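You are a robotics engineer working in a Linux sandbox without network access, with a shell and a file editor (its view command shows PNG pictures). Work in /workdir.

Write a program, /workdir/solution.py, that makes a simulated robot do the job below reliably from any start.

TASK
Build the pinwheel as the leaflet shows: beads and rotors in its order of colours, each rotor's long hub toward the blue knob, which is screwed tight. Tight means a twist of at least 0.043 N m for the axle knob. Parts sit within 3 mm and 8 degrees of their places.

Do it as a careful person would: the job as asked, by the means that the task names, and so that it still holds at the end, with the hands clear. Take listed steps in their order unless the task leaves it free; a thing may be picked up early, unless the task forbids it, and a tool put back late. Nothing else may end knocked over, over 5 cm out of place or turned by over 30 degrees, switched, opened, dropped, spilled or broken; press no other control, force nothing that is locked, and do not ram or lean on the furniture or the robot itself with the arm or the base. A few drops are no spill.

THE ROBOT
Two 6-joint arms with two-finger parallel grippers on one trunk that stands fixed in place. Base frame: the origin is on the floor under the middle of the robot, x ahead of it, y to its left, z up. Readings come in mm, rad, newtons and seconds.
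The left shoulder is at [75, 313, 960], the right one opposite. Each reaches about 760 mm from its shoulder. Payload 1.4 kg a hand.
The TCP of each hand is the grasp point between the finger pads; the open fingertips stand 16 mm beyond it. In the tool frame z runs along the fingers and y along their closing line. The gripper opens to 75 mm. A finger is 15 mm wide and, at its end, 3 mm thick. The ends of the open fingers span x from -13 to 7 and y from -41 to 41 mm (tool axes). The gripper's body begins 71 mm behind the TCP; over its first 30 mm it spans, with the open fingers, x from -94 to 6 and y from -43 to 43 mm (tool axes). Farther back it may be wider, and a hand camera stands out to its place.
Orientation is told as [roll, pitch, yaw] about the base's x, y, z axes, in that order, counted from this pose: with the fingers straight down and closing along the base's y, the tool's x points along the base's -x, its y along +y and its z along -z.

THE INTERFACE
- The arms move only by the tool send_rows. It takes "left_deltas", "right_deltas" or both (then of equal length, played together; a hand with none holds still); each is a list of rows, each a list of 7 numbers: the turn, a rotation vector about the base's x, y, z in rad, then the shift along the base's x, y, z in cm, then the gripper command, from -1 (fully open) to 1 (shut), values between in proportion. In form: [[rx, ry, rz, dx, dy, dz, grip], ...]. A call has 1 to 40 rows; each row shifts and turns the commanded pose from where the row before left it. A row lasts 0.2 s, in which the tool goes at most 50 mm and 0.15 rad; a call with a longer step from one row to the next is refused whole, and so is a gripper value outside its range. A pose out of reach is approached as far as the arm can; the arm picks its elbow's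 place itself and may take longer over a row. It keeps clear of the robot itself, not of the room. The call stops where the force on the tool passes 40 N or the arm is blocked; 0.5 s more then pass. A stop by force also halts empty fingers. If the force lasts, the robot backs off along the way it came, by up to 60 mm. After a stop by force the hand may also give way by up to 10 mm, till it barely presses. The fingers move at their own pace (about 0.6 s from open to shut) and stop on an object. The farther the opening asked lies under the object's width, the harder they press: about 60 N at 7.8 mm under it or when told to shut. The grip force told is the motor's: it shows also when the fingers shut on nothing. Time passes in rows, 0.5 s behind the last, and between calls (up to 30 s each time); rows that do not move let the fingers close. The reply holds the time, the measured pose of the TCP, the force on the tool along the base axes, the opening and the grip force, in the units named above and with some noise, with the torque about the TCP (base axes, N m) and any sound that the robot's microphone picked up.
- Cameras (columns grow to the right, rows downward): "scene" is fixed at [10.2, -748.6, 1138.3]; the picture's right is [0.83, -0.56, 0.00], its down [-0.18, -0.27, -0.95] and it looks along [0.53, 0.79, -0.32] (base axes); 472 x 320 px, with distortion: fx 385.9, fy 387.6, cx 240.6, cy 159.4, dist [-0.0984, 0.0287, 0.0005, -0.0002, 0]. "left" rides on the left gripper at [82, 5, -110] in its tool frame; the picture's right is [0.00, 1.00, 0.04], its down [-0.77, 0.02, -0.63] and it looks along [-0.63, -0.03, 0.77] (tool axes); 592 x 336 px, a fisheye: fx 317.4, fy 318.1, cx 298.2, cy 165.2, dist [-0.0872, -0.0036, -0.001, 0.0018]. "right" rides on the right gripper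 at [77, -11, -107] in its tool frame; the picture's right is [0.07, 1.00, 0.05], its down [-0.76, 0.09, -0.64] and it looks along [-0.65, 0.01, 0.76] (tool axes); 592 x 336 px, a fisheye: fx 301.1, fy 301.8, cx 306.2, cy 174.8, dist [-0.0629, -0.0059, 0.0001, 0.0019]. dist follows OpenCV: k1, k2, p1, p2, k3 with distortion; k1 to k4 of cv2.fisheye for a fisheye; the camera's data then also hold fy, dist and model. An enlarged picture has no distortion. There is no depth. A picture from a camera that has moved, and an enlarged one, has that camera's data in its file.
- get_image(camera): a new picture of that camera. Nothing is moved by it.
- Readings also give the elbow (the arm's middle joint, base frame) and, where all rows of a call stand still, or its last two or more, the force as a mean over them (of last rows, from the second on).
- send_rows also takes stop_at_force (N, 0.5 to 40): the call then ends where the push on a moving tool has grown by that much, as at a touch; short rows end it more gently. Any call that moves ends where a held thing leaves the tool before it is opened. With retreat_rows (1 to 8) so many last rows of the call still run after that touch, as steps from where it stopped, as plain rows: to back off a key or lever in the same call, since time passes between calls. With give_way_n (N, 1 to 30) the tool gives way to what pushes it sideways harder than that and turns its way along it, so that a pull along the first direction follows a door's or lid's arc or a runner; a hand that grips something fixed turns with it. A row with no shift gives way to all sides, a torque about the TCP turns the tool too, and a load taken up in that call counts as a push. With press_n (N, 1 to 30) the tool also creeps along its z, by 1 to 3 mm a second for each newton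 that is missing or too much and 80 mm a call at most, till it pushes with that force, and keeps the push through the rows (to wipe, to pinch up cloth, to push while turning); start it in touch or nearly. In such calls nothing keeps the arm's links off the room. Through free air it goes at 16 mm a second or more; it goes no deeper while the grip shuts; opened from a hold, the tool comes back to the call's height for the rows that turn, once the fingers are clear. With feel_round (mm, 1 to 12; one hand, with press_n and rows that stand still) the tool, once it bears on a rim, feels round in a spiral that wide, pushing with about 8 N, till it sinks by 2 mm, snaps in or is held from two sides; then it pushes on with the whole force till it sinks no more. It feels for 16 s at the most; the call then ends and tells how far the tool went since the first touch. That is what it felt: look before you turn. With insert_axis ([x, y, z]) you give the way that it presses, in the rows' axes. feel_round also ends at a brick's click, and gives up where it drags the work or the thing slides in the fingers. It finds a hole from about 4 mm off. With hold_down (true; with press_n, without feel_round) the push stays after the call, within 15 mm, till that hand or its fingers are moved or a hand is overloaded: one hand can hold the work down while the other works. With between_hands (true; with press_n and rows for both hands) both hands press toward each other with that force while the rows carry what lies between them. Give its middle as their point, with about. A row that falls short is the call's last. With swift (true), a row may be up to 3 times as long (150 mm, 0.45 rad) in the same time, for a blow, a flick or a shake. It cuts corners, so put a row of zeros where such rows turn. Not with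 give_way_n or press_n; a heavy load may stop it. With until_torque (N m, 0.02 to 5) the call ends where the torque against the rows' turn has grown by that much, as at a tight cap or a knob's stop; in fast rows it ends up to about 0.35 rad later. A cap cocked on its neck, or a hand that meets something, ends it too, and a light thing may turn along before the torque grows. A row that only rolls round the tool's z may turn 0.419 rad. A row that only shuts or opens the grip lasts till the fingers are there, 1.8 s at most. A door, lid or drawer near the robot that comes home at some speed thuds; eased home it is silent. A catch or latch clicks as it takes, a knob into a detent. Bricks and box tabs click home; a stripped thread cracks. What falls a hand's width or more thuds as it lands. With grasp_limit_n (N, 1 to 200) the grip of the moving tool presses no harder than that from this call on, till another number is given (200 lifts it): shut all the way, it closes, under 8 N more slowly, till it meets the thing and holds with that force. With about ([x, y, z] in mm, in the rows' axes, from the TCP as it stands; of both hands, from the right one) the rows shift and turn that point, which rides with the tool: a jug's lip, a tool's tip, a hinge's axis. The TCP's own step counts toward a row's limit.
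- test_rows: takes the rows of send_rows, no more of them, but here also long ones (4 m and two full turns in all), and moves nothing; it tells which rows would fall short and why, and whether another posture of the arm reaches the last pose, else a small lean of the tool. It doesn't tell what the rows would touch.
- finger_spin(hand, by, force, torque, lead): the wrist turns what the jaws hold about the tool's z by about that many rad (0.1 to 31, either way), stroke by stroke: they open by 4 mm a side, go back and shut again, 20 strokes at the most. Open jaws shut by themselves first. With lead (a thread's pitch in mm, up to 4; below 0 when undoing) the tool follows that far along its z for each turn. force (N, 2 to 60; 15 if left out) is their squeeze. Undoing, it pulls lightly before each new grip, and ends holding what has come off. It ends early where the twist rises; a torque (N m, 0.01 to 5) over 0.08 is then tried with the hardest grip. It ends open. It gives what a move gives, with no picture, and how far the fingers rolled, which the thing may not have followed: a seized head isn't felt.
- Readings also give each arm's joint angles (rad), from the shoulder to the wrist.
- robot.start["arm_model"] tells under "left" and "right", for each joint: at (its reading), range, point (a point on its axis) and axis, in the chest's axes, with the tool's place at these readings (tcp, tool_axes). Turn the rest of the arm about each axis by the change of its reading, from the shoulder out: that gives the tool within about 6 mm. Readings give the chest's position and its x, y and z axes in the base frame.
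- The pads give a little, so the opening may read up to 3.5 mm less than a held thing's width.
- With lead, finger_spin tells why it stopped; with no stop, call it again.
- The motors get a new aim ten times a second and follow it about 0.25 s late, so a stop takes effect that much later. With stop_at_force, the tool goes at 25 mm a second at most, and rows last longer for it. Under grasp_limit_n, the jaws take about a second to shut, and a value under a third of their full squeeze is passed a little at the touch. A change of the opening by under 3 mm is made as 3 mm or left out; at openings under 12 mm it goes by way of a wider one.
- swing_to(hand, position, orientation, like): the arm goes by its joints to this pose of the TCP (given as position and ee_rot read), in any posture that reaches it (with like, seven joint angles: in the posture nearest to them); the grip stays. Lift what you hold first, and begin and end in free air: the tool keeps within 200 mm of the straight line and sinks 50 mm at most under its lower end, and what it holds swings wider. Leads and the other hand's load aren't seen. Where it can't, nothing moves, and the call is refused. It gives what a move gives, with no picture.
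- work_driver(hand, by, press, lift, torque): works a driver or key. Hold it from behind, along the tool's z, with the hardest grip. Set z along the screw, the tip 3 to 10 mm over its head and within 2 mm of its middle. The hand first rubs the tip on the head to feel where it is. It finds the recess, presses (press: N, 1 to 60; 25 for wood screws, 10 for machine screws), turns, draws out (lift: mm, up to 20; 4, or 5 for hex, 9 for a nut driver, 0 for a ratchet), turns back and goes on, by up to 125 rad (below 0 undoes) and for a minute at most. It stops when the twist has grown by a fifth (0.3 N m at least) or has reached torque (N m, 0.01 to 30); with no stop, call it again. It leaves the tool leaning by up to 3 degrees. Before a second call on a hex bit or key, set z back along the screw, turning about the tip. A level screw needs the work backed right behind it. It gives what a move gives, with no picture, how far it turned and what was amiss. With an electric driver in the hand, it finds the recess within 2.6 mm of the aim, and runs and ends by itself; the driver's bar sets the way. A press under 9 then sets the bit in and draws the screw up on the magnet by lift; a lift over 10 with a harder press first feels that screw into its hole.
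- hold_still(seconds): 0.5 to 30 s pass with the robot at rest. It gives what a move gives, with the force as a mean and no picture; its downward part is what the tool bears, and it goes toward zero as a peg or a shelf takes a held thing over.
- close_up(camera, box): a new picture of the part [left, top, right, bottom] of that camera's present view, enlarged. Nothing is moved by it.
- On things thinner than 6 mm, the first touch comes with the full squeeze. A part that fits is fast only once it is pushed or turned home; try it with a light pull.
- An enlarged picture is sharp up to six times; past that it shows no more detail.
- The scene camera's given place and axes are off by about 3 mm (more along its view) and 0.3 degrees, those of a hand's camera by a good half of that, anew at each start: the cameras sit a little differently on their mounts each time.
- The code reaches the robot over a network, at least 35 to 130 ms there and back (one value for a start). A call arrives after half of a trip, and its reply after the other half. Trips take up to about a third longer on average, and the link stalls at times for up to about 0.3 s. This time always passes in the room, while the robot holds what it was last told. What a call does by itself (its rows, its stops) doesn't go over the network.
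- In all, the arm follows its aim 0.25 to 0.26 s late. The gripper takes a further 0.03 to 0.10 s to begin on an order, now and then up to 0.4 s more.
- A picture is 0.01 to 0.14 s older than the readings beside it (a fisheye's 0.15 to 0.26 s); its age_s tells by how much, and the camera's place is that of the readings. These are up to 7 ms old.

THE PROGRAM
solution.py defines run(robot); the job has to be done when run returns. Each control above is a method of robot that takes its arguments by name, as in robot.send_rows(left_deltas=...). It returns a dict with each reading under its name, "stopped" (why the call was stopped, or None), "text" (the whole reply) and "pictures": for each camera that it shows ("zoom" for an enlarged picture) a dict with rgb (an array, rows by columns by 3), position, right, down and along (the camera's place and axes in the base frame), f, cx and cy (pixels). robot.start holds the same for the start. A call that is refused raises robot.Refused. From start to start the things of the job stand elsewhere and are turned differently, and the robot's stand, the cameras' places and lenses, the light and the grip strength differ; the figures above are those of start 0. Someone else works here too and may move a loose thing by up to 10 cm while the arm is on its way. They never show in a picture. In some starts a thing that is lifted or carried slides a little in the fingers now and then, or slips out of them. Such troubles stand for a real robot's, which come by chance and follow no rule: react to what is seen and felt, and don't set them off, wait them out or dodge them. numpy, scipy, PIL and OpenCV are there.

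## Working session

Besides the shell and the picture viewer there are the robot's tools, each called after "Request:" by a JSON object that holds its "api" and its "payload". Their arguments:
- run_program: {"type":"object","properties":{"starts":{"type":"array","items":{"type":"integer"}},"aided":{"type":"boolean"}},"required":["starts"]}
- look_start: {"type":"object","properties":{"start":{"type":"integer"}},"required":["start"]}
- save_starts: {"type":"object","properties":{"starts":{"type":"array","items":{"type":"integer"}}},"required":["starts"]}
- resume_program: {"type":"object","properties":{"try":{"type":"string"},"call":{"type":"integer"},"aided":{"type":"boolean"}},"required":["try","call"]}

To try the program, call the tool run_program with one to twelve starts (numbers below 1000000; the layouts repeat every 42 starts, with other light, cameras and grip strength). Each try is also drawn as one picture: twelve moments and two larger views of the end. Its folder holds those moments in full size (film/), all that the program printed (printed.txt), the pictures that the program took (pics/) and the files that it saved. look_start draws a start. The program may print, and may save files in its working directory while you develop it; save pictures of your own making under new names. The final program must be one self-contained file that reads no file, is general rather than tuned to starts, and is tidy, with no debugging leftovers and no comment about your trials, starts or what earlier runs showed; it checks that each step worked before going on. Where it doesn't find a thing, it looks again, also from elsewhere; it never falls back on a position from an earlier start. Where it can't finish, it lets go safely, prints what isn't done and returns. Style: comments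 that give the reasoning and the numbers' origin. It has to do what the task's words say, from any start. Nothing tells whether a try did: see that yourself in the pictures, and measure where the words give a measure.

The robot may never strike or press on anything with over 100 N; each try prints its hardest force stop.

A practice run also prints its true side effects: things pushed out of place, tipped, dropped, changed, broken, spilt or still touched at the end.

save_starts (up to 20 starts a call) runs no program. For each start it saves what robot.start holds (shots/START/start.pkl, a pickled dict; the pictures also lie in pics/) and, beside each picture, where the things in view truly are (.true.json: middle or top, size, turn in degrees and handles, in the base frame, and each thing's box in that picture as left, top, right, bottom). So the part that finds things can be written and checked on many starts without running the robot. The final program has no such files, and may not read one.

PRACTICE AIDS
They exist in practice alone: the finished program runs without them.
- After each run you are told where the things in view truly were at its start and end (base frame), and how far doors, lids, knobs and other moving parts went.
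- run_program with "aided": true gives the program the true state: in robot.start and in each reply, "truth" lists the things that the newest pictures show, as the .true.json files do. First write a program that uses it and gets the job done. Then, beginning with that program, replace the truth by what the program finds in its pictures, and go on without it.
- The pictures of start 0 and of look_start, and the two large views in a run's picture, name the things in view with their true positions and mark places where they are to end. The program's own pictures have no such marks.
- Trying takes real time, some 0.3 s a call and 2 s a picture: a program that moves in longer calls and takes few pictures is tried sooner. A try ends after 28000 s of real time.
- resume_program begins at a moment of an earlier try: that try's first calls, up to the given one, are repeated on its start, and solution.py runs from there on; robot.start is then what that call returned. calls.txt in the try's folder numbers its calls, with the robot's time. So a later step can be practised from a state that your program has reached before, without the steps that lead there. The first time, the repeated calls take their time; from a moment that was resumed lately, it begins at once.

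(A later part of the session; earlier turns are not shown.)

```bash
cd /workdir && cat src/a_geom.py src/b_view.py src/c_fit.py
```

```text
import itertools
import time

import cv2
import numpy as np
from scipy import ndimage
from scipy.optimize import least_squares
from scipy.spatial import ConvexHull
from scipy.spatial.transform import Rotation

X, Y, Z = np.eye(3)
DEG = np.pi / 180
RANDOM = np.random.default_rng(0)


class Trouble(Exception):
    """A step didn't work; the message says which."""


# ---------------------------------------------------------------- geometry
# Lengths are in mm and angles in rad. Most functions also take stacks of their arguments,
# so that the planners can weigh thousands of poses at once.

def norm(v):
    return np.linalg.norm(v, axis=-1)


def unit(v):
    return v / (norm(v)[..., None] + 1e-12)


def dot(a, b):
    return (a * b).sum(-1)


def rot(axis, angle=1.0):
    vector = np.asarray(axis, float) * np.asarray(angle)[..., None]
    return cv2.Rodrigues(vector)[0] if vector.ndim == 1 else Rotation.from_rotvec(vector).as_matrix()


def rotvec(matrix):
    return Rotation.from_matrix(matrix).as_rotvec()


def turned(matrix, v):
    return (matrix @ np.asarray(v, float)[..., None])[..., 0]


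def angle_between(a, b):
    return np.arctan2(norm(np.cross(a, b)), dot(a, b))


def turn_onto(a, b):
    """The smallest turn that takes direction a into direction b."""
    return rot(unit(np.cross(a, b)), angle_between(a, b))


def heading(v):
    return np.arctan2(v[..., 1], v[..., 0])


def direction(azimuth, elevation=0.0):
    azimuth, elevation = np.broadcast_arrays(azimuth, elevation)
    return np.stack([np.cos(azimuth) * np.cos(elevation), np.sin(azimuth) * np.cos(elevation), np.sin(elevation)], -1)


def wrap(angle, period=2 * np.pi):
    return (angle + period / 2) % period - period / 2


def corners(low, high):
    return np.array(list(itertools.product(*zip(low, high))), float)


class Pose:
    """A frame: its axes (columns of R) and its origin p."""

    def __init__(self, R=np.eye(3), p=(0, 0, 0)):
        stack = np.broadcast_shapes(np.shape(R)[:-2], np.shape(p)[:-1])
        self.R = np.array(np.broadcast_to(R, stack + (3, 3)), float)
        self.p = np.array(np.broadcast_to(p, stack + (3,)), float)

    def __matmul__(self, other):
        return Pose(self.R @ other.R, turned(self.R, other.p) + self.p)

    def __call__(self, points):
        if np.ndim(points) == 1:
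            return turned(self.R, points) + self.p
        return np.asarray(points, float) @ self.R.swapaxes(-1, -2) + self.p[..., None, :]

    def __getitem__(self, i):
        return Pose(self.R[i], self.p[i])

    x = property(lambda self: self.R[..., 0])
    y = property(lambda self: self.R[..., 1])
    z = property(lambda self: self.R[..., 2])

    def inv(self):
        back = self.R.swapaxes(-1, -2)
        return Pose(back, -turned(back, self.p))

    def shifted(self, by):
        return Pose(self.R, self.p + by)

    def nudged(self, d):
        """Shifted by d[:3] and turned by d[3:6], both in its own axes."""
        d = np.asarray(d, float)
        return self @ Pose(rot(d[..., 3:6]), d[..., :3])

    def step_to(self, other):
        """Shift and turn that lead to the other frame, in the outer axes."""
        return np.concatenate([other.p - self.p, rotvec(other.R @ self.R.swapaxes(-1, -2))], -1)

    def stepped(self, d):
        return Pose(rot(d[..., 3:6]) @ self.R, self.p + d[..., :3])


# A solid is a convex body, kept as the planes that bound it.

def hull(points):
    return np.unique(ConvexHull(points).equations.round(4), axis=0)


def drum(radius, low, high):
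    """The corners of an eight-sided prism round an upright cylinder."""
    rim = direction(np.arange(8) * 45 * DEG) * radius / np.cos(22.5 * DEG)
    return np.vstack([rim + low * Z, rim + high * Z])


class Solids:
    def __init__(self, solids):
        self.planes = np.concatenate(solids).astype(np.float32)
        self.first = np.cumsum([0] + [len(s) for s in solids[:-1]])
        self.parts = [slice(i, i + len(s)) for i, s in zip(self.first, solids)]

    def heights(self, points):
        return self.planes[:, :3] @ points.reshape(-1, 3).T.astype(np.float32) + self.planes[:, 3:]

    def distance(self, points):
        """From the nearest solid; off a solid's corners it comes out a little short."""
        h = self.heights(points)
        return np.min([h[part].max(0) for part in self.parts], 0).reshape(points.shape[:-1])

    def hide(self, eye, points):
        """Whether the line of sight passes right through a solid before it gets to the point."""
        eye, points = np.broadcast_arrays(eye, points)
        a, b = self.heights(eye), self.heights(points)
        t = a / np.where(a == b, -1e-6, a - b)
        enters = np.maximum.reduceat(np.where(a > b, t, 0), self.first)
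        leaves = np.minimum.reduceat(np.where(a > b, 1, t), self.first)
        return ((enters < leaves) & (leaves > 0) & (leaves < 1)).any(0).reshape(points.shape[:-1])


# ---------------------------------------------------------------- pictures

class View:
    """A picture with its lens and the place that we believe it was taken from."""

    def __init__(self, picture):
        self.rgb = picture["rgb"]
        self.image = self.rgb.astype(np.float32)
        self.size = np.array(self.rgb.shape[1::-1])
        self.f = np.array([picture["f"], picture.get("fy", picture["f"])])
        self.centre = np.array([picture["cx"], picture["cy"]])
        self.lens, self.dist = picture.get("model"), picture.get("dist")
        axes = np.array([picture["right"], picture["down"], picture["along"]]).T
        self.told = Pose(Rotation.from_matrix(axes).as_matrix(), picture["position"])
        self.pose = self.told
        self.screens = []   # solids that are known to stand in the way

    def bend(self, c):
        """Points in the camera's axes to distorted, normalised picture coordinates."""
        k = self.dist
        if self.lens == "fisheye":
            r = np.hypot(c[..., 0], c[..., 1]) + 1e-9
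            t = np.arctan2(r, c[..., 2])
            s = np.minimum(t, 1.4) ** 2     # the polynomial means nothing beyond the lens's rim
            return c[..., :2] * (t * (1 + s * (k[0] + s * (k[1] + s * (k[2] + s * k[3])))) / r)[..., None]
        u = c[..., :2] / np.maximum(c[..., 2:], 1e-3)
        if self.lens == "radial":           # the tangential terms stay under 0.3 px
            s = np.minimum((u ** 2).sum(-1, keepdims=True), 1.0)
            u = u * (1 + s * (k[0] + s * (k[1] + s * k[4])))
        return u

    def project(self, points, pose=None):
        return self.bend((pose or self.pose).inv()(points)) * self.f + self.centre

    def rays(self, pixels):
        want = (np.asarray(pixels, float) - self.centre) / self.f
        r = np.linalg.norm(want, axis=-1, keepdims=True) + 1e-9
        t = np.linspace(0, 1.4, 400)
        t = np.interp(r, self.bend(np.c_[np.sin(t), 0 * t, np.cos(t)])[:, 0], t)
        return np.concatenate([want / r * np.sin(t), np.cos(t)], -1) @ self.pose.R.T

    def on_plane(self, pixels, point, normal=Z):
        d = self.rays(pixels)
        return self.pose.p + d * ((point - self.pose.p) @ normal / (d @ normal))[..., None]

    def hidden(self, points):
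        return Solids(self.screens).hide(self.pose.p, points) if self.screens else np.zeros(points.shape[:-1], bool)

    def inside(self, pixels, margin=0):
        return ((pixels >= margin) & (pixels <= self.size - 1 - margin)).all(-1)

    def sample(self, pixels, image=None):
        image = self.image if image is None else image
        flat = pixels.reshape(-1, pixels.shape[-2], 2).astype(np.float32)
        out = cv2.remap(image, flat, None, cv2.INTER_LINEAR, borderMode=cv2.BORDER_REPLICATE)
        return out.reshape(pixels.shape[:-1] + image.shape[2:])


class Map:
    """A view laid flat onto a level plane, over all that the arms can reach."""

    def __init__(self, view, height, step, low=(150, -760), high=(950, 760)):
        x, y = np.meshgrid(np.arange(low[0], high[0], step), np.arange(low[1], high[1], step), indexing="ij")
        self.points, self.step = np.stack([x, y, np.full(x.shape, height)], -1), step
        pixels = view.project(self.points)
        self.colour = colour_axes(view.sample(pixels))
        self.known = view.inside(pixels, 2) & (unit(self.points - view.pose.p) @ view.pose.z > 0.5)
        self.known[self.known] = ~view.hidden(self.points[self.known])

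    def mean(self, values, inner, outer):
        """Round each point, the mean of the known values between two radii."""
        r = self.step * np.hypot(*np.mgrid[(slice(-int(outer / self.step), int(outer / self.step) + 1),) * 2])
        ring = ((r >= inner) & (r <= outer)).astype(np.float32)
        total, count = (cv2.filter2D(np.float32(v * self.known), -1, ring, borderType=cv2.BORDER_CONSTANT) for v in (values, 1))
        return np.where(count > 0.4 * ring.sum(), total / np.maximum(count, 1), np.nan)

    def peaks(self, score, least, apart):
        score = np.nan_to_num(score, nan=-np.inf)
        top = (score == ndimage.maximum_filter(score, int(2 * apart / self.step) | 1)) & (score > least)
        return self.points[top][np.argsort(-score[top])]


# ---------------------------------------------------------------- fitting outlines to pictures
#
# An outline is a list of edges. An edge is (pieces, seen, cue): pieces are short runs of five
# points each, seen tells which of them face the camera, and cue is the way that the colour is
# expected to change from the outside to the inside (ANY: any way). Seen from the camera,
# edges run anticlockwise round their inside.

ALONG = np.linspace(0.1, 0.9, 5)
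ANY, DARKER = np.zeros(3), np.array([-1.0, 0, 0])


def line(a, b, n, seen=True, cue=ANY):
    t = ((np.arange(n)[:, None] + ALONG) / n)[..., None]
    return np.asarray(a) * (1 - t) + np.asarray(b) * t, np.broadcast_to(seen, n), cue


def colour_axes(rgb):
    """Brightness, red over green and green over blue, as logarithms: shade and colour cast
    then only add a constant, and drop out of differences."""
    c = np.log(rgb + 12.0)
    return np.stack([c.mean(-1), c[..., 0] - c[..., 1], c[..., 1] - c[..., 2]], -1)


class Probe:
    """What one view shows across each piece of an outline, and how the pieces move in it
    when the parameters change (in units of their spread)."""

    def __init__(self, view, outline, x, spread, most):
        def pixels(at):
            edges = outline(at, view)
            return view.project(np.concatenate([e[0] for e in edges])), edges

        u, edges = pixels(x)
        cue = np.concatenate([np.broadcast_to(e[2], (len(e[0]), 3)) for e in edges])
        run = u[:, -1] - u[:, 0]
        keep = np.concatenate([e[1] for e in edges]) & view.inside(u, 3).all(1) & (np.hypot(*run.T) > 0.5)
        keep &= ~view.hidden(np.concatenate([e[0][:, 2] for e in edges]))
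        self.edge = np.concatenate([np.full(len(e[0]), i) for i, e in enumerate(edges)])[keep]
        u, cue = u[keep], cue[keep]
        self.u, self.normal = u, unit(run[keep]) @ np.array([[0.0, -1.0], [1.0, 0.0]])
        self.slope = np.zeros((len(u), len(x)))
        for i in np.flatnonzero(spread):
            moved = pixels(x + 0.01 * spread * np.eye(len(x))[i])[0][keep]
            self.slope[:, i] = ((moved - u)[:, 2] * self.normal).sum(1) / 0.01
        self.reach = most
        self.strength = np.zeros((len(u), 2 * most + 1))
        self.sharp = self.strength
        if not len(u):
            return
        across = np.arange(-most, most + 1)[:, None]
        rgb = view.sample(u[:, :, None] + across * self.normal[:, None, None]).mean(1)
        change = ndimage.gaussian_filter1d(colour_axes(rgb), 1.0, axis=1, order=1) * [1, 1.5, 1.5]
        size = np.linalg.norm(change, axis=2)
        agree = np.einsum("nwc,nc->nw", change, cue) / (size * np.linalg.norm(cue, axis=1)[:, None] + 1e-9)
        size = size * np.where(cue.any(1)[:, None], np.clip(4 * agree, 0, 1), 1)
        # Saturating, so that one glaring edge of something else can't outvote many faint true ones.
        self.strength = size / (size + 0.04)
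        self.sharp = np.linalg.norm(ndimage.gaussian_filter1d(rgb, 1.0, axis=1, order=1), axis=2)

    def nearest(self, width):
        """For each piece: how far off the best edge near it is (pixels), and its strength."""
        s, n = self.sharp, np.arange(len(self.u))
        offset = np.arange(1 - self.reach, self.reach)
        peak = (s[:, 1:-1] >= s[:, :-2]) & (s[:, 1:-1] > s[:, 2:])
        merit = peak * self.strength[:, 1:-1] * np.exp(-0.5 * (offset / width) ** 2)
        k = merit.argmax(1)
        a, b, c = s[n, k], s[n, k + 1], s[n, k + 2]
        fine = np.clip(0.5 * (c - a) / np.maximum(2 * b - a - c, 1e-6), -0.5, 0.5)
        return offset[k] + fine, (peak * self.strength[:, 1:-1])[n, k]


def search(probes, offset):
    """The change of parameters that lays most pieces on edges: random trials, narrowed round
    the best ones while the edges' blur is taken back."""
    strength = np.concatenate([p.strength for p in probes])
    slope = np.concatenate([p.slope for p in probes])
    reach, rows = probes[0].reach, np.arange(len(slope))
    random = np.random.default_rng(0)
    # Directions of the parameters, ranked by how many pixels they move the outline.
    _, gain, ways = np.linalg.svd(np.vstack([slope / np.sqrt(len(slope)), 1e-6 * np.eye(slope.shape[1])]),
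                                  full_matrices=False)
    best = np.zeros((1, slope.shape[1]))
    blur = max(gain[0] / 4, 1.0)
    step = np.ones(len(gain))
    for blur in np.r_[np.geomspace(blur, 1.0, 6), 1.0]:
        shape = -np.abs(np.arange(-int(2 * blur), int(2 * blur) + 1)) / (4 * blur)
        soft = ndimage.grey_dilation(strength, structure=shape[None], mode="constant")
        trials = best[random.integers(len(best), size=2500)] + (random.normal(size=(2500, len(gain))) * step) @ ways
        trials = np.vstack([best, trials])
        at = np.clip(np.rint(trials @ slope.T).astype(int) + reach, 0, 2 * reach)
        score = soft[rows, at].mean(1) - 0.004 * ((trials + offset) ** 2).sum(1)
        best = trials[np.argsort(-score)[:40]]
        step = np.minimum(0.5, 0.6 * blur / gain)
    return best[0]


class Fit:
    """Fits outline(x, view) to the views, from x = 0 with the given spread per parameter.
    Gives x, its remaining spread, and the share of the pieces that lie on an edge."""

    def __init__(self, outline, spread, views, start=None):
        spread = np.asarray(spread, float)
        d = np.zeros(len(spread)) if start is None else start / np.where(spread > 0, spread, 1)

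        def probe(most):
            return [Probe(v, outline, d * spread, spread, most) for v in views]

        self.x, self.spread, self.share, self.shares, self.score = d * spread, spread, 0.0, [0.0] * len(views), 0.0
        self.probes = probe(2)
        slope = np.concatenate([p.slope for p in self.probes])
        self.count = len(slope)
        if self.count < 6:
            return
        if start is None:
            most = int(np.clip(3 * np.linalg.norm(slope, axis=1).max(), 8, 200))
            for _ in range(2):
                d = d + search(probe(most), d)
        for width in (2.5, 1.5, 1.2):
            self.probes = probe(8)
            slope = np.concatenate([p.slope for p in self.probes])
            off, strength = (np.concatenate(a) for a in zip(*[p.nearest(width) for p in self.probes]))
            step = np.zeros(len(d))
            for scale in (2 * width, width, 0.6 * width, 0.5 * width):
                weight = 8 * strength / (1 + ((off - slope @ step) / scale) ** 2) ** 2
                normal = slope.T @ (slope * weight[:, None]) + np.eye(len(d))
                step = np.linalg.solve(normal, slope.T @ (weight * off) - d)
            d = d + step
        on_edge = (np.abs(off - slope @ step) < 1.2) & (strength > 0.2)
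        self.x, self.spread = d * spread, spread * np.sqrt(np.diag(np.linalg.inv(normal)))
        self.on_edge = np.split(on_edge, np.cumsum([len(p.u) for p in self.probes])[:-1])
        self.share, self.score = on_edge.sum() / max(len(on_edge), 1), (on_edge * strength).sum() / max(len(on_edge), 1)
        self.shares = [hit.sum() / max(len(hit), 1) for hit in self.on_edge]
```

```bash
cd /workdir && cat src/d_things.py
```

```text
# ---------------------------------------------------------------- the things
# Sizes are measured from close-ups, for a kit of scale 1; the kit's real scale comes out of the
# calibration. Each part's origin is the middle of the face that goes on first, with z
# pointing into the part, so every part is fitted by a move along its own -z.

# How a colour differs from its likely surroundings, in the terms of colour_axes.
CUES = {"green": (0, -1, 0.2), "orange": (0, 1, 0.5), "white": (1, -0.6, -0.6), "yellow": (0, 0, 1),
        "blue": (0, -0.3, -1), "brown": (-1, 1, 0), None: (0, 0, 0)}


# How far the tool may lean in a grip at the table: one way the fingers' heels come down to it,
# the other way the camera.
LEANS = np.array([-32, -26, -20, -14, -7, 0, 10, 20, 28, 35, 41, 46]) * DEG


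def lathe(pose, profile, eye, cue=ANY, n=20):
    """The edges of a convex turned body. profile lists (radius, height) from the rim of the
    bore in the bottom round to that in the top; a radius of 0 means no bore."""
    e = pose.inv()(eye)
    r, z = np.transpose(profile)
    out, up = unit(np.c_[np.diff(z), -np.diff(r)]).T
    turn = (np.arange(n)[:, None] + ALONG) * 2 * np.pi / n
    spokes = direction(turn)
    facing = out[:, None] * (spokes[:, 2] @ e - r[:-1, None]) + (up * (e[2] - z[:-1]))[:, None] > 0
    edges = []
    for i in np.flatnonzero(r):
        ring = pose(spokes * r[i] + z[i] * Z)
        if i in (0, len(r) - 1):
            edges.append((ring, facing[-1], DARKER) if i else (ring, facing[0], -DARKER))
        else:
            edges.append((ring, facing[i - 1] | facing[i], np.outer(1.0 * facing[i] - facing[i - 1], cue)))
    for i in np.flatnonzero(np.diff(z) > 2):
        graze = (r[i] - up[i] * (e[2] - z[i]) / out[i]) / (np.hypot(e[0], e[1]) + 1e-9)
        for side in (1, -1):
            spoke = direction(heading(e) + side * np.arccos(np.clip(graze, -1, 1)))
            edges.append(line(pose(spoke * r[i] + z[i] * Z), pose(spoke * r[i + 1] + z[i + 1] * Z),
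                              int(np.clip((z[i + 1] - z[i]) / 2.5, 1, 16)), abs(graze) < 1, side * np.array(cue)))
    return edges


def cuboid(pose, half, low, high, eye, cue=ANY, across=5, up=5):
    """The edges of a square prism, half as wide as given, from height low to high."""
    edges = []
    for k in range(4):
        side = pose @ Pose(rot(Z, k * np.pi / 2))
        e = side.inv()(eye)
        for a, b, n, beyond in (((half, high), (-half, high), across, e[2] > high),
                                ((-half, low), (half, low), across, e[2] < low),
                                ((half, low), (half, high), up, e[1] > half)):
            facing = e[0] > half
            edges.append(line(side((half, *a)), side((half, *b)), n, facing or beyond,
                              (1.0 * facing - beyond) * np.array(cue)))
    return edges


def square_hole(pose, half, eye):
    """The mouth of a square hole in a face that looks along the pose's z."""
    rim = pose(direction(np.arange(45, 406, 90) * DEG) * half * np.sqrt(2))
    return [line(a, b, 3, dot(eye - pose.p, pose.z) > 0, DARKER) for a, b in zip(rim, rim[1:])]


class Thing:
    scale = 1.0     # of the whole kit
    square = False  # whether its turn about z matters
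    colour = None
    # How far it may be off its believed pose, in its own axes: where it lies, and in the fingers.
    lying_spread, held_spread = (2.5, 2.5, 0.7, 0.005, 0.005, 0), (2, 1, 2, 0.02, 0.08, 0)

    def __init__(self, pose, colour=None):
        self.pose = pose
        self.colour = colour or self.colour
        self.cue = np.array(CUES[self.colour], float)

    def __str__(self):
        return f"{self.colour or 'wooden'} {type(self).__name__.lower()}"

    def points(self, pose=None):
        return (pose or self.pose)(np.vstack(self.bodies()) * self.scale)

    def focus(self):
        """What a close-up of it has to take in."""
        return self.pose(self.bodies()[0] * self.scale)

    def solids(self, pose=None):
        return [hull((pose or self.pose)(body * self.scale)) for body in self.bodies()]

    def fit(self, views, spread, pose=None):
        """The fit of its outline, from its believed pose; the new pose is kept in the fit."""
        pose = pose or self.pose
        fit = Fit(lambda x, view: self.edges(pose.nudged(x), view.pose.p), spread, views)
        fit.pose = pose.nudged(fit.x)
        return fit

    def grips(self):
        """Poses of the tool in its frame, and what speaks against each. The fingers come from its
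        top, leaning about their closing line, and end grip_height over its bottom."""
        x = 5 * np.sin(LEANS)
        height = self.grip_height + (6 - abs(x)) * abs(np.sin(LEANS))
        grips = Pose(rot(Y, np.pi - LEANS), np.outer(height, Z)) @ Pose(p=-np.outer(x, X) - 16 * Z)
        return grips, LEANS ** 2


class Turned(Thing):
    radius = property(lambda self: max(r for r, _ in self.profile))
    height = property(lambda self: self.profile[-1][1])

    def edges(self, pose, eye):
        return lathe(pose, np.array(self.profile) * self.scale, eye, self.cue)

    def bodies(self):
        return [drum(self.radius, 0, self.height)]


class Bead(Turned):
    profile = (8.78, 0), (12.55, 0), (16.4, 6.15), (16.4, 22.8), (12.55, 28.95), (8.78, 28.95)
    grip_height = 7.0


class Spacer(Turned):
    colour = "yellow"
    profile = (3.28, 0), (6.9, 0), (7.7, 0.8), (7.7, 8.05), (6.9, 8.85), (3.28, 8.85)
    grip_height = 1.2


class Knob(Turned):
    colour = "blue"
    profile = (2.5, 0), (11.9, 0), (12.57, 1.1), (12.57, 12.3), (11.9, 13.4), (0, 13.4)
    grip_height = 2.5


class Rotor(Turned):
    profile = (3.28, 0), (8.9, 0), (9.65, 0.75), (9.65, 24.4), (8.9, 25.15), (3.28, 25.15)
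    grip_height = 13.5  # just over the blades' roots
    span = 67.0     # radius over the blades; the largest until it is measured

    def bodies(self):
        return [drum(self.radius, 0, self.height), drum(self.span, 0, 13)]


class Stick(Thing):
    square = True
    radius, height = 5.8, 183.25
    lying_spread, held_spread = (2, 2, 2.5, 0.015, 0.02, 0.01), (3, 2, 2, 0.015, 0.04, 0.02)

    def edges(self, pose, eye):
        return cuboid(pose, self.radius * self.scale, 0, self.height * self.scale, eye, across=3, up=20)

    def bodies(self):
        return [corners((-self.radius, -self.radius, 0), (self.radius, self.radius, self.height))]

    def grips(self):
        """Across its x side, with the camera toward either end; the fingers stop short of its far side."""
        lean, end, height = (a.ravel() for a in np.meshgrid(LEANS, (0, np.pi), (55, 85, 115, 150)))
        across = Pose(rot(Y, np.pi / 2) @ rot(Z, end), np.outer(height, Z) + np.outer(6 * abs(np.sin(lean)) - 5.3, X))
        return across @ Pose(rot(Y, np.pi - lean)) @ Pose(p=-16 * Z), lean ** 2 + abs(height - 85) / 100


class Block(Thing):
    """The axle block; its axle runs along x."""
    square, colour = True, "brown"
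    radius, height = 12.57, 28.95
    axle_height, axle_end, grip_height = 18.6, 115.0, 7.0
    lying_spread, held_spread = (2.5, 2.5, 0.7, 0.005, 0.015, 0.02), (2, 1, 2, 0.02, 0.05, 0.02)
    shaft = (0, -102.5), (2.85, -102.5), (2.85, -9.5), (2.25, -8.5), (0, -8.5)
    thread = (0, -8.5), (2.25, -8.5), (2.25, -1.2), (1.3, 0), (0, 0)

    def focus(self):
        return self.points()

    def tip(self, pose=None):
        """The axle's end, with z pointing out of it."""
        return (pose or self.pose) @ Pose(rot(Y, np.pi / 2), np.array([self.axle_end, 0, self.axle_height]) * self.scale)

    def edges(self, pose, eye):
        k, tip = self.scale, self.tip(pose)
        return (cuboid(pose, self.radius * k, 0, self.height * k, eye, self.cue)
                + lathe(tip, np.array(self.shaft) * k, eye, n=6)[-2:] + lathe(tip, np.array(self.thread) * k, eye, n=6)[2:])

    def bodies(self):
        return [corners((-self.radius, -self.radius, 0), (self.radius, self.radius, self.height)),
                corners((0, -2.9, self.axle_height - 2.9), (self.axle_end, 2.9, self.axle_height + 2.9))]

    def grips(self):
        """By the two sides that run along the axle."""
        grips, costs = super().grips()
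        twice = np.tile(np.arange(len(costs)), 2)
        return Pose(rot(Z, np.repeat([0, np.pi], len(costs)))) @ grips[twice], costs[twice]


class Foot(Thing):
    """Its origin is the mouth of its hole."""
    square, colour = True, "brown"
    radius, height, wood, hole = 53.0, 30.85, 24.7, 6.55

    def edges(self, pose, eye):
        w, h, a = np.array([self.radius, self.wood, self.hole]) * self.scale
        edges = []
        for k in range(4):
            side = pose @ Pose(rot(Z, k * np.pi / 2))
            e = side.inv()(eye)
            edges += [line(side([w, -w, 0]), side([w, w, 0]), 12, True, ANY if e[0] > w else (-0.3, 1, 0)),
                      line(side([w, w, -h]), side([w, w, 0]), 3, e[0] > w or e[1] > w),
                      line(side([w, -w, -h]), side([w, w, -h]), 4, e[0] > w + 30, (0, 1, 0)),
                      line(side([a, -a, 0]), side([a, a, 0]), 2, e[0] > 0, DARKER)]
        return edges

    def bodies(self):
        return [corners((-self.radius, -self.radius, -self.height), (self.radius, self.radius, 0))]
```

```bash
cd /workdir && cat src/e_arm.py
```

```text
# ---------------------------------------------------------------- an arm
# Link lengths and joint ranges are those of robot.start["arm_model"]. The joints here are the
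# turn of the base, three pitches, and the wrist's swing and roll, counted alike for both arms.

LOW = np.array([-2.5, -1.535, 0.3, -1.535, -1.535, -2.059])
HIGH = np.array([2.5, 2.059, 3.054, 1.535, 1.535, 2.059])
SHOULDER, UPPER_ARM, FOREARM, KNUCKLE = (20, 0, 40.9), (0, 0, 264), (245, 0, 60), (74, 0, 0)
TOOL = Pose(rot(Y, np.pi / 2), (166.2, 0, -44.1))   # in the frame of the roll joint

# Measured with the cameras, per joint: how far a link bends under its load (rad per N m), the
# play of the gears, and how far friction keeps the motor behind its aim (rad).
SAG = np.array([0, 0.55, 1.1, 4.5, 14, 0]) / 1000
PLAY = np.array([2.6, 1, 0, 0.7, 1.3, 1]) / 1000
LAG = np.array([1, 5, 2, 14, 10, 11]) / 1000
STIFFNESS = np.array([80, 80, 80, 10, 10, 10])  # N m per rad between aim and motor, from the force readings

# The finger on the +y side, from its pad outwards, as measured with the other hand's camera.
FINGER = np.array([(6.5, 0, 16), (-6, 0, 16), (6.5, 3, 16), (-6, 3, 16), (6.5, 22, -49), (6.5, 0, -66), (6.5, 22, -66),
                   (-75, 0, -52), (-75, 22, -52), (-92, 0, -66), (-92, 22, -66)])


def links(q):
    """Frames of the upper arm, forearm, knuckle and tool, from the arm's base."""
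    q = np.asarray(q, float)
    upper = Pose(rot(Z, q[..., 0])) @ Pose(rot(Y, q[..., 1]), SHOULDER)
    fore = upper @ Pose(rot(Y, q[..., 2] - np.pi / 2), UPPER_ARM)
    knuckle = fore @ Pose(rot(Y, q[..., 3]), FOREARM)
    return upper, fore, knuckle, knuckle @ Pose(rot(Z, q[..., 4]) @ rot(X, q[..., 5]), KNUCKLE) @ TOOL


def joints_for(tool):
    """The inverse of links, with the elbow up; out of reach, the elbow comes out straight."""
    wrist = tool @ TOOL.inv()
    yaw = heading(wrist.p)
    wrist = Pose(rot(Z, -yaw)) @ wrist
    pitch = np.arctan2(-wrist.x[..., 2], wrist.x[..., 0])
    r = wrist.p[..., 0] - SHOULDER[0] - KNUCKLE[0] * np.cos(pitch)
    z = wrist.p[..., 2] - SHOULDER[2] + KNUCKLE[0] * np.sin(pitch)
    a, b = norm(UPPER_ARM), norm(FOREARM)
    bend = np.arccos(np.clip((r * r + z * z - a * a - b * b) / (2 * a * b), -1, 1))
    shoulder = np.arctan2(r, z) - np.arctan2(b * np.sin(bend), a + b * np.cos(bend))
    elbow = bend + np.arctan2(FOREARM[2], FOREARM[0])
    return np.stack([yaw, shoulder, elbow, wrap(pitch - shoulder - elbow + np.pi / 2),
                     np.arcsin(np.clip(wrist.x[..., 1], -1, 1)), np.arctan2(-wrist.z[..., 1], wrist.y[..., 1])], -1)


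def sag(q):
    """How far the arm's own weight bends each joint; masses (kg) are estimates for such an arm."""
    upper, fore, knuckle, tool = links(q)
    wrist = knuckle(KNUCKLE)
    masses = (1.47, (upper.p + fore.p) / 2), (0.98, (fore.p + knuckle.p) / 2), (0.87, knuckle((64, 0, 0))), \
        (0.6, tool((-44, 0, -85)))
    axes = (upper.p, upper.y), (fore.p, upper.y), (knuckle.p, upper.y), (wrist, knuckle.z)
    load = np.zeros(np.shape(q))
    for j, (point, axis) in enumerate(axes):
        load[..., j + 1] = sum(dot(np.cross(at - point, -9.81e-3 * mass * Z), axis) for mass, at in masses[j:])
    return SAG * load


def rod(a, b, radius, n):
    return np.c_[np.linspace(a, b, n), np.linspace(*np.broadcast_to(radius, 2), n)]


class Arm:
    """One arm. Poses and joints are true ones, as far as the calibration knows them, unless
    they are called read or aimed: those are in the robot's own, uncorrected terms."""

    def __init__(self, robot, side):
        start, model = robot.start, robot.start["arm_model"][side]
        chest = Pose(np.transpose(start["chest axes"]), start["chest position"])
        self.robot, self.side = robot, side
        self.stand = Pose(p=chest(model["point"][0]))
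        self.lens = View(start["pictures"][side])
        tool = chest @ Pose(rot(rotvec(np.transpose(model["tool_axes"]))), model["tcp"])
        self.told_mount = tool.inv() @ self.lens.told
        self.read = self.aim = joints_for(self.stand.inv() @ tool)
        self.slack = np.zeros(6)    # on which side of its play each gear lies, -1 to 1
        self.bias = np.zeros(6)     # what the motors lack on top of LAG
        self.opening = self.width = start[side + "_gripper_width"]
        self.held = self.grasp = None   # the thing in the fingers, and its pose in the tool's frame
        self.set_errors(np.zeros(17))

    def set_errors(self, errors):
        self.base = self.stand.nudged(errors[:6])
        self.mount = self.told_mount.nudged(errors[6:12])
        self.offset = np.r_[0, errors[12:]]

    def true(self, read, slack):
        return read + self.offset + sag(read) - PLAY * slack

    def tool(self, q):
        return self.base @ links(q)[3]

    def joints(self, tool):
        return joints_for(self.base.inv() @ tool)

    def leeway(self, q):
        """How far the joint nearest to an end of its range is from it."""
        return np.minimum(q - self.offset - LOW, HIGH - q + self.offset).min(-1)

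    q = property(lambda self: self.true(self.read, self.slack))
    pose = property(lambda self: self.tool(self.q))

    # ------------------------------------------------------------ its body

    def balls(self, q, width, load=None):
        """Balls (x, y, z, radius) that cover the arm; load is points that ride with the tool."""
        upper, fore, knuckle, tool = (self.base @ link for link in links(q))
        finger = np.vstack([rod((4.5, 1.7, 14), (-5, 1.7, 14), 2, 4), rod((3.5, 2.7, 7), (-10, 2.7, 7), 3, 4),
                            rod((2, 4.5, -3), (-17, 4.5, -3), 5, 3), rod((0, 7, -18), (-29, 7, -18), 8, 3),
                            rod((-2, 11, -36), (-44, 11, -36), 12, 3), rod((-4, 14, -60), (-82, 14, -60), 15, 5)])
        finger[:, 1] += width / 2
        plate = np.c_[corners((-76, -36, -80), (-12, 36, -80))[::2], np.full(4, 22)]
        plate = np.vstack([plate, rod((-80, 0, -80), (-8, 0, -80), 17, 2)])
        hand = np.vstack([finger, finger * [1, -1, 1, 1], plate, rod((-44, 0, -102), (-44, 0, -170), (42, 36), 3),
                          rod((0, 0, -118), self.mount.p - 8 * self.mount.z, (12, 20), 5)]
                         + ([] if load is None else [np.c_[load, np.zeros(len(load))]]))
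        parts = ((tool, hand), (knuckle, np.array([(0, 0, 0, 48), (40, 0, 45, 38), (74, 0, 60, 42)])),
                 (fore, np.vstack([(0, 0, 0, 55), rod((50, 0, 58), (200, 0, 60), 40, 4)])),
                 (upper, rod((0, 0, 150), (0, 0, 210), 45, 2)))
        return np.concatenate([frame(b[:, :3]) for frame, b in parts], -2), np.concatenate([b[:, 3] for _, b in parts])

    def screens(self, tool):
        """The fingers and the hand, as solids that block a view."""
        finger = FINGER + Y * self.width / 2
        bodies = finger, finger * [1, -1, 1], corners((-94, -45, -85), (6, 45, -66)), drum(30, -190, -85) - 44 * X
        return [hull(tool(body)) for body in bodies]

    # ------------------------------------------------------------ moving

    def take(self, reply):
        tool = Pose(Rotation.from_euler("xyz", reply[self.side + "_ee_rot"]).as_matrix() @ rot(Y, np.pi),
                    reply[self.side + "_position"])
        read = joints_for(self.stand.inv() @ tool)
        self.slack = np.clip(self.slack + (read - self.read) / 0.004, -1, 1)
        self.read, self.width = read, reply[self.side + "_gripper_width"]
        self.force = np.array(reply[self.side + "_wrist_force"])
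        if self.held:
            self.held.pose = self.pose @ self.grasp

    def send(self, aims, **options):
        """One row for each set of aimed joints. Tells why the robot stopped, if it did."""
        poses = links(np.vstack([self.aim, np.clip(aims, LOW, HIGH)]))[3]
        steps = poses[:-1].step_to(poses[1:])
        rows = np.c_[steps[:, 3:], steps[:, :3] / 10, np.full(len(steps), np.clip(1 - self.opening / 37.5, -1, 1))]
        for i in range(0, len(rows), 40):
            reply = self.robot.send_rows(**{self.side + "_deltas": rows[i:i + 40].tolist()}, **options)
            self.take(reply)
            if reply["stopped"]:
                self.aim = self.read    # after a stop the robot aims at where it is
                return reply["stopped"]
        self.aim = np.clip(aims[-1], LOW, HIGH)

    def follow(self, path, pace=1.0, free=True, **options):
        """Along a path of joints, eased in and out, at that share of the top speed. Each motor is
        aimed ahead by its friction; free moves tell how well that worked."""
        path = np.vstack([self.q, path])
        path = np.vstack([np.linspace(a, b, 12, endpoint=False) for a, b in zip(path, path[1:])] + [path[-1]])
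        tool = links(path)[3]
        steps = tool[:-1].step_to(tool[1:])
        rows = np.max([norm(steps[:, :3]) / 36, norm(steps[:, 3:]) / 0.1, np.abs(np.diff(path, axis=0)).max(1) / 0.1], 0)
        time = np.r_[0, np.cumsum(rows + 1e-9)] / pace
        speed = np.r_[0.3, 0.7, np.ones(int(time[-1]) - 1), 0.7, 0.3] if time[-1] > 2 else np.ones(int(time[-1]) + 1)
        at = np.r_[0, np.cumsum(speed)] / speed.sum() * time[-1]
        path = np.transpose([np.interp(at, time, joint) for joint in path.T])
        wanted = path - self.offset - sag(path - self.offset)
        aims, way, slack = [], np.zeros(6), self.slack
        for before, after in zip(wanted, wanted[1:]):
            way = np.clip(way + (after - before) / 0.002, -1, 1)
            slack = np.clip(slack + (after - before) / (0.004 - PLAY), -1, 1)
            aims.append(after + PLAY * slack + LAG * way + self.bias)
        stopped = self.send(self.eased(aims), **options)
        if free and not stopped:
            self.bias += 0.3 * np.clip(wanted[-1] + PLAY * slack - self.read, -0.02, 0.02)
        return stopped

    def eased(self, aims):
        """After a hard push the aim lies far from the arm; this leads back to it in short rows."""
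        n = int(np.abs(aims[0] - self.aim).sum() / 0.08)
        return np.vstack([np.linspace(self.aim, aims[0], n + 2)[1:-1], aims])

    def slide(self, tool, pace=0.3, free=True, **options):
        """In a straight line to this pose."""
        pose = self.pose
        return self.follow(self.joints(pose.stepped(np.outer(np.arange(1, 7) / 6, pose.step_to(tool)))), pace, free, **options)

    def nudge(self, point, to, pace=0.2, free=True, **options):
        """Takes a point of the tool's frame to a place by the three big joints alone: the wrist's
        joints stick and slip, so they are best left standing in fine work."""
        q = self.q
        for _ in range(3):
            moved = self.tool(q + 1e-4 * np.eye(4, 6, -1))(point)
            q[:3] += 1e-4 * np.linalg.solve((moved[1:] - moved[0]).T, to - moved[0])
        return self.follow(q, pace, free, **options)

    def settle(self, tool, point=(0, 0, 0), within=1.0, turn=1.2 * DEG):
        for _ in range(6):
            if norm(self.pose.step_to(tool)[3:]) > turn:
                self.slide(tool)
                turn *= 1.3
            elif norm(self.pose(point) - tool(point)) > within:
                self.nudge(point, tool(point))
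            else:
                break

    def lean(self, tool, point, force):
        """Aims each motor beyond this pose by what it takes to put that force on the point. Just
        aiming deeper would fold the soft wrist instead."""
        q = self.joints(tool)
        moved = self.tool(q + 1e-4 * np.eye(7, 6, -1))(point)
        torque = (moved[1:] - moved[0]) / 1e-4 @ force / 1000
        aim = q - (self.q - self.read) + torque / STIFFNESS + LAG * np.tanh(torque / (LAG * STIFFNESS)) + self.bias
        return self.send(np.linspace(self.aim, aim, int(np.abs(aim - self.aim).sum() / 0.04) + 3)[1:])

    def grip(self, opening, **options):
        self.opening = opening
        self.send([self.aim], **options)

    # ------------------------------------------------------------ its camera

    def picture(self, around=None, margin=6):
        """The whole view, or a close-up that takes in the given points."""
        time.sleep(0.4)     # pictures are up to 0.26 s old, and must show the arm at rest
        if around is None:
            view = View(self.robot.get_image(camera=self.side)["pictures"][self.side])
        else:
            u = self.lens.project(around, self.pose @ self.mount)
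            # Close-ups are square, and six times is as sharp as they get.
            half = np.clip(np.ptp(u, axis=0).max() / 2 + margin, self.lens.size[0] / 12, self.lens.size[1] / 2)
            middle = np.clip((u.min(0) + u.max(0)) / 2, half, self.lens.size - half)
            box = np.rint(np.r_[middle - half, middle + half]).astype(int).tolist()
            view = View(self.robot.close_up(camera=self.side, box=box)["pictures"]["zoom"])
        view.arm, view.slack = self, self.slack
        view.read = joints_for(self.stand.inv() @ view.told @ self.told_mount.inv())
        self.place(view)
        return view

    def place(self, view):
        tool = self.tool(self.true(view.read, view.slack))
        view.pose, view.screens = tool @ self.mount, self.screens(tool)
```

```bash
cd /workdir && cat src/f_room.py src/h_handle.py
```

```text
# ---------------------------------------------------------------- keeping clear

REST = np.array([0, 0, 1.5, 1.3, 0, 0])     # hand high over the table's edge, straight before the shoulder


class NoWay(Trouble):
    pass


class Room:
    """The two arms and all that is known to stand round them."""

    def __init__(self, robot):
        self.left, self.right = self.arms = Arm(robot, "left"), Arm(robot, "right")
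        # The robot's own pedestal and mast, as the cameras show them.
        self.fixed = [hull(corners((-90, -490, 0), (148, 490, 897))), hull(corners((-120, -60, 0), (0, 60, 1700)))]
        self.fixed += [hull(arm.stand(drum(55, -60, 80))) for arm in self.arms]
        self.unknown = []   # space in which things may be that we don't know of
        self.table = 0.0    # its height
        self.things = []

    def other(self, arm):
        return self.left if arm is self.right else self.right

    def solids(self, without=()):
        # The table is put a little low, so that fingertips right over it still count as clear.
        table = hull(corners((150, -2000, -50), (2000, 2000, self.table - 7)))
        return self.fixed + [table] + [s for t in self.things if t not in without for s in t.solids()]

    def gauge(self, arm, without=(), width=None):
        """A function that tells how clear the arm is at given joints. With a width, it is for
        close work with the fingers that far apart; without, it is for travel as things are now,
        and also minds the load, the other arm and the space kept free for the unknown."""
        travel, other = width is None, self.other(arm)
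        solids = Solids(self.solids((arm.held, *without)) + (self.unknown if travel else []))
        theirs, their_radii = other.balls(other.q, other.width)
        load = outline_points(arm.held, arm.grasp) if travel and arm.held else None

        def clearance(q):
            balls, radii = arm.balls(q, arm.width if travel else width, load)
            gap = solids.distance(balls)
            if travel:
                apart = dot(balls, balls)[..., None] + dot(theirs, theirs) - 2 * balls @ theirs.T
                gap = np.minimum(gap, (np.sqrt(np.abs(apart)) - their_radii).min(-1))
            return (gap - radii).min(-1)
        return clearance

    def route(self, arm, goal, margin):
        """Joints to pass on the way to the goal: straight, or by one or two postures drawn at
        random. Near ends that lie in tight places the margin is let down to what those have."""
        clearance, start = self.gauge(arm), arm.q
        ends = np.array([start, goal])
        at_ends, end_places = clearance(ends), arm.tool(ends).p

        def clear(a, b):
            a, b = np.broadcast_arrays(a, b)
            left = np.arange(len(a))
            for shares in ([0.5], [0.1, 0.25, 0.75, 0.9], np.linspace(0.01, 0.99, int(norm(b - a).max() / 0.04) + 2)):
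                if len(left):
                    q = (a[left, None] + np.reshape(shares, (-1, 1)) * (b - a)[left, None]).reshape(-1, 6)
                    need = (np.minimum(0.7 * at_ends, at_ends - 2) + 0.1 * norm(arm.tool(q).p[:, None] - end_places)).min(1)
                    left = left[(clearance(q) > np.minimum(need, 0.8 * margin)).reshape(len(left), -1).all(1)]
                    left = left if len(shares) == 1 else left[:30]
            return left

        if len(clear([start], [goal])):
            return [goal]
        for wide in (0.2, 0.4, 0.7, 0.3, 0.7):
            vias = start + np.clip(RANDOM.uniform(-0.3, 1.3, (400, 1)), 0, 1) * (goal - start)
            vias += wide * RANDOM.normal([0, -0.6, -0.4, 0, 0, 0], [0.6, 0.7, 0.7, 1, 0.7, 0.7], vias.shape)
            vias = vias[(clearance(vias) > margin) & (arm.leeway(vias) > 0.05)]
            vias = vias[np.argsort(norm(vias - start) + norm(vias - goal))]
            if not len(vias):
                continue
            out, back = vias[clear(start, vias)], vias[clear(vias, goal)]
            pairs = sorted(itertools.product(out, back), key=lambda two: norm(np.diff([start, *two, goal], axis=0)).sum())
            good = clear(*np.swapaxes(pairs, 0, 1)) if pairs else []
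            if len(good):
                return [*pairs[good[0]], goal]
        raise NoWay(f"no clear way for the {arm.side} arm")

    def go(self, arm, goal, margin=20):
        stopped = arm.follow(self.route(arm, goal, margin), 0.8 if arm.held else 1.0)
        if stopped:
            raise Trouble(f"the {arm.side} arm was stopped: {stopped}")

    def go_to_first(self, arm, goals, margin=20):
        """To the first of a few goals that there is a way to; tells which, or None."""
        for i, goal in enumerate(goals[:4]):
            try:
                self.go(arm, goal, margin)
                return i
            except NoWay:
                continue

    def viewpoints(self, arm, points, ways, distances, without=()):
        """Joints at which the arm's camera sees all the points from those ways and distances,
        with the indices of the ways that they belong to."""
        n, middle = len(ways), (points.min(0) + points.max(0)) / 2
        # The fingers fill the lower half of the picture, so the points go into the upper one.
        spot = unit(np.c_[RANDOM.uniform(-0.45, 0.45, n), RANDOM.uniform(-0.4, 0.05, n), np.ones(n)])
        camera = Pose(rot(ways, RANDOM.uniform(-np.pi, np.pi, n)) @ turn_onto(spot, -ways), middle + ways * distances[:, None])
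        q = arm.joints(camera @ arm.mount.inv())
        i = np.flatnonzero((arm.leeway(q) > 0.06) & (q[:, 2] > 55 * DEG))
        seen = camera[i].inv()(points)
        good = arm.lens.inside(arm.lens.project(seen, Pose()), 12).all(1)
        good &= ~Solids(arm.screens(arm.mount.inv())).hide(np.zeros(3), seen).any(1)
        i = i[good]
        other = self.other(arm)
        i = i[~Solids(self.solids(without) + other.screens(other.pose)).hide(camera.p[i, None], points).any(1)]
        return q[i], i

    def look_from(self, arm, points, way, cone, distance, without=(), margin=20):
        """Takes the camera to where it sees the points from about this way and distance. It strays
        by up to three times the cone's angle, and goes farther off, where it has to."""
        n = 8000
        stray, farther = 3 * RANDOM.uniform(size=n) ** 1.5, RANDOM.uniform(size=n) ** 2
        ways = turned(rot(unit(np.cross(way, RANDOM.normal(size=(n, 3)))), cone * stray), unit(way))
        q, i = self.viewpoints(arm, points, ways, distance * (1 + 1.5 * farther), without)
        q = q[np.argsort(0.6 * norm(q - arm.q) + stray[i] ** 2 + 3 * farther[i])[:600]]
        if not len(q) or self.go_to_first(arm, q[self.gauge(arm)(q) > margin], margin) is None:
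            raise NoWay(f"no place from which the {arm.side} camera has a view")

    def picture(self, arm, around=None, without=(), margin=6):
        view, other = arm.picture(around, margin), self.other(arm)
        view.screens += other.screens(other.pose) + [s for t in self.things if t not in without for s in t.solids()]
        return view


def outline_points(thing, pose):
    """A thing's corners, and points between them on its long sides."""
    points = thing.points(pose)
    middle = points.mean(0)
    shares = np.linspace(1, 0, int(norm(points - middle).max() / 25) + 1, endpoint=False)
    return np.vstack([middle + share * (points - middle) for share in shares])


# ---------------------------------------------------------------- picking and putting

HOVER = 45      # height from which a thing is looked at last and taken; over all that lies round it
MARGIN = 5.5    # between each open finger and the thing


def width_of(thing):
    return 2 * thing.radius * thing.scale


def spins(thing):
    """The turns about its z after which a thing fits its place as before."""
    count = 1 if isinstance(thing, Block) else 4 if thing.square else 36
    return Pose(rot(Z, np.arange(count) * 2 * np.pi / count))


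def strain(room, arm, thing, grips, turns, places, without=()):
    """For each grip and turn, how hard it is for the arm to hold the thing at all the places:
    near the end of a joint's range, stretched out or close to something. Infinite if it can't."""
    clearance = room.gauge(arm, (thing, *without), width_of(thing) + 2 * MARGIN)
    q = np.array([arm.joints(place @ turns[None] @ grips[:, None]) for place in places])
    leeway = arm.leeway(q).min(0)
    cost = np.where(leeway > 0.06, 0.08 / np.abs(leeway) + 3 * np.clip(1.1 - q[..., 2].min(0), 0, 1), np.inf)
    for at in q:
        fine = np.isfinite(cost)
        if fine.any():
            gap = clearance(at[fine])
            cost[fine] += np.where(gap > 0.5, 4 / np.abs(gap), np.inf)
    return cost


def pick_strain(room, arm, thing, grips, pose):
    turns = Pose()[None] if thing.square else spins(thing)
    cost = strain(room, arm, thing, grips, turns, [pose, pose.shifted(HOVER * Z)])
    return cost.min(1), pose @ turns[cost.argmin(1)]


def lying_poses(thing):
    """The stick's two ends are alike, so either may count as its bottom."""
    if isinstance(thing, Stick):
        pose = max((thing.pose @ turn for turn in spins(thing)), key=lambda p: p.x[2])
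        return [pose, pose @ Pose(rot(X, np.pi), thing.height * thing.scale * Z)]
    return [thing.pose]


def ways_to_take(room, thing, places, arms=None):
    """(cost, arm, grip, the thing's pose as that grip wants it), for grips with which the arm can
    both take the thing and hold it at the places; the best first."""
    grips, dislike = thing.grips()
    ways = []
    for arm in arms or room.arms:
        there = strain(room, arm, thing, grips, spins(thing), places).min(1)
        for pose in lying_poses(thing):
            here, poses = pick_strain(room, arm, thing, grips, pose)
            ways += [(cost, arm, grips[i], poses[i]) for i, cost in enumerate(dislike + here + there) if np.isfinite(cost)]
    return sorted(ways, key=lambda way: way[0])


def look_at(room, arm, thing, spread, least=0.6):
    """A close-up of the thing from where the camera is; corrects its pose if it is seen there."""
    view = room.picture(arm, thing.focus(), [thing], 6 + 5 * max(spread[:3]))
    fit = thing.fit([view], spread)
    if fit.share > least:
        thing.pose = fit.pose
    return fit.share > least


def pick(room, arm, thing, grip, pose):
    thing.pose = pose
    arm.opening = 60
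    room.go(arm, arm.joints((thing.pose @ grip).shifted(HOVER * Z)))
    if not look_at(room, arm, thing, thing.lying_spread):
        raise Trouble(f"the {thing} isn't where it was")
    tool = thing.pose @ grip
    arm.grip(width_of(thing) + 2 * MARGIN)
    arm.slide(tool.shifted(25 * Z))
    arm.settle(tool.shifted(25 * Z), 16 * Z, 1.5)
    arm.slide(tool, 0.2, False)
    for _ in range(2):
        if norm(arm.pose(16 * Z) - tool(16 * Z)) > 1.2:
            arm.nudge(16 * Z, tool(16 * Z), free=False)
    arm.grip(0, grasp_limit_n=40)
    # The jaws have centred it.
    arm.grasp = arm.pose.inv() @ thing.pose
    arm.grasp = arm.grasp.shifted(-Y * (arm.grasp @ grip).p[1])
    arm.held = thing
    arm.slide(tool.shifted(HOVER * Z), free=False)


def check_grasp(room, arm):
    thing = arm.held
    if abs(arm.width + 1 - width_of(thing)) > 3:
        raise Trouble(f"the {thing} isn't in the fingers")
    if look_at(room, arm, thing, thing.held_spread, 0.5):
        arm.grasp = arm.pose.inv() @ thing.pose


def let_go(arm, back=35):
    arm.grip(arm.width + 2 * MARGIN)
    arm.held = None
    arm.slide(arm.pose.nudged([0, 0, -back, 0, 0, 0]), free=False)
```

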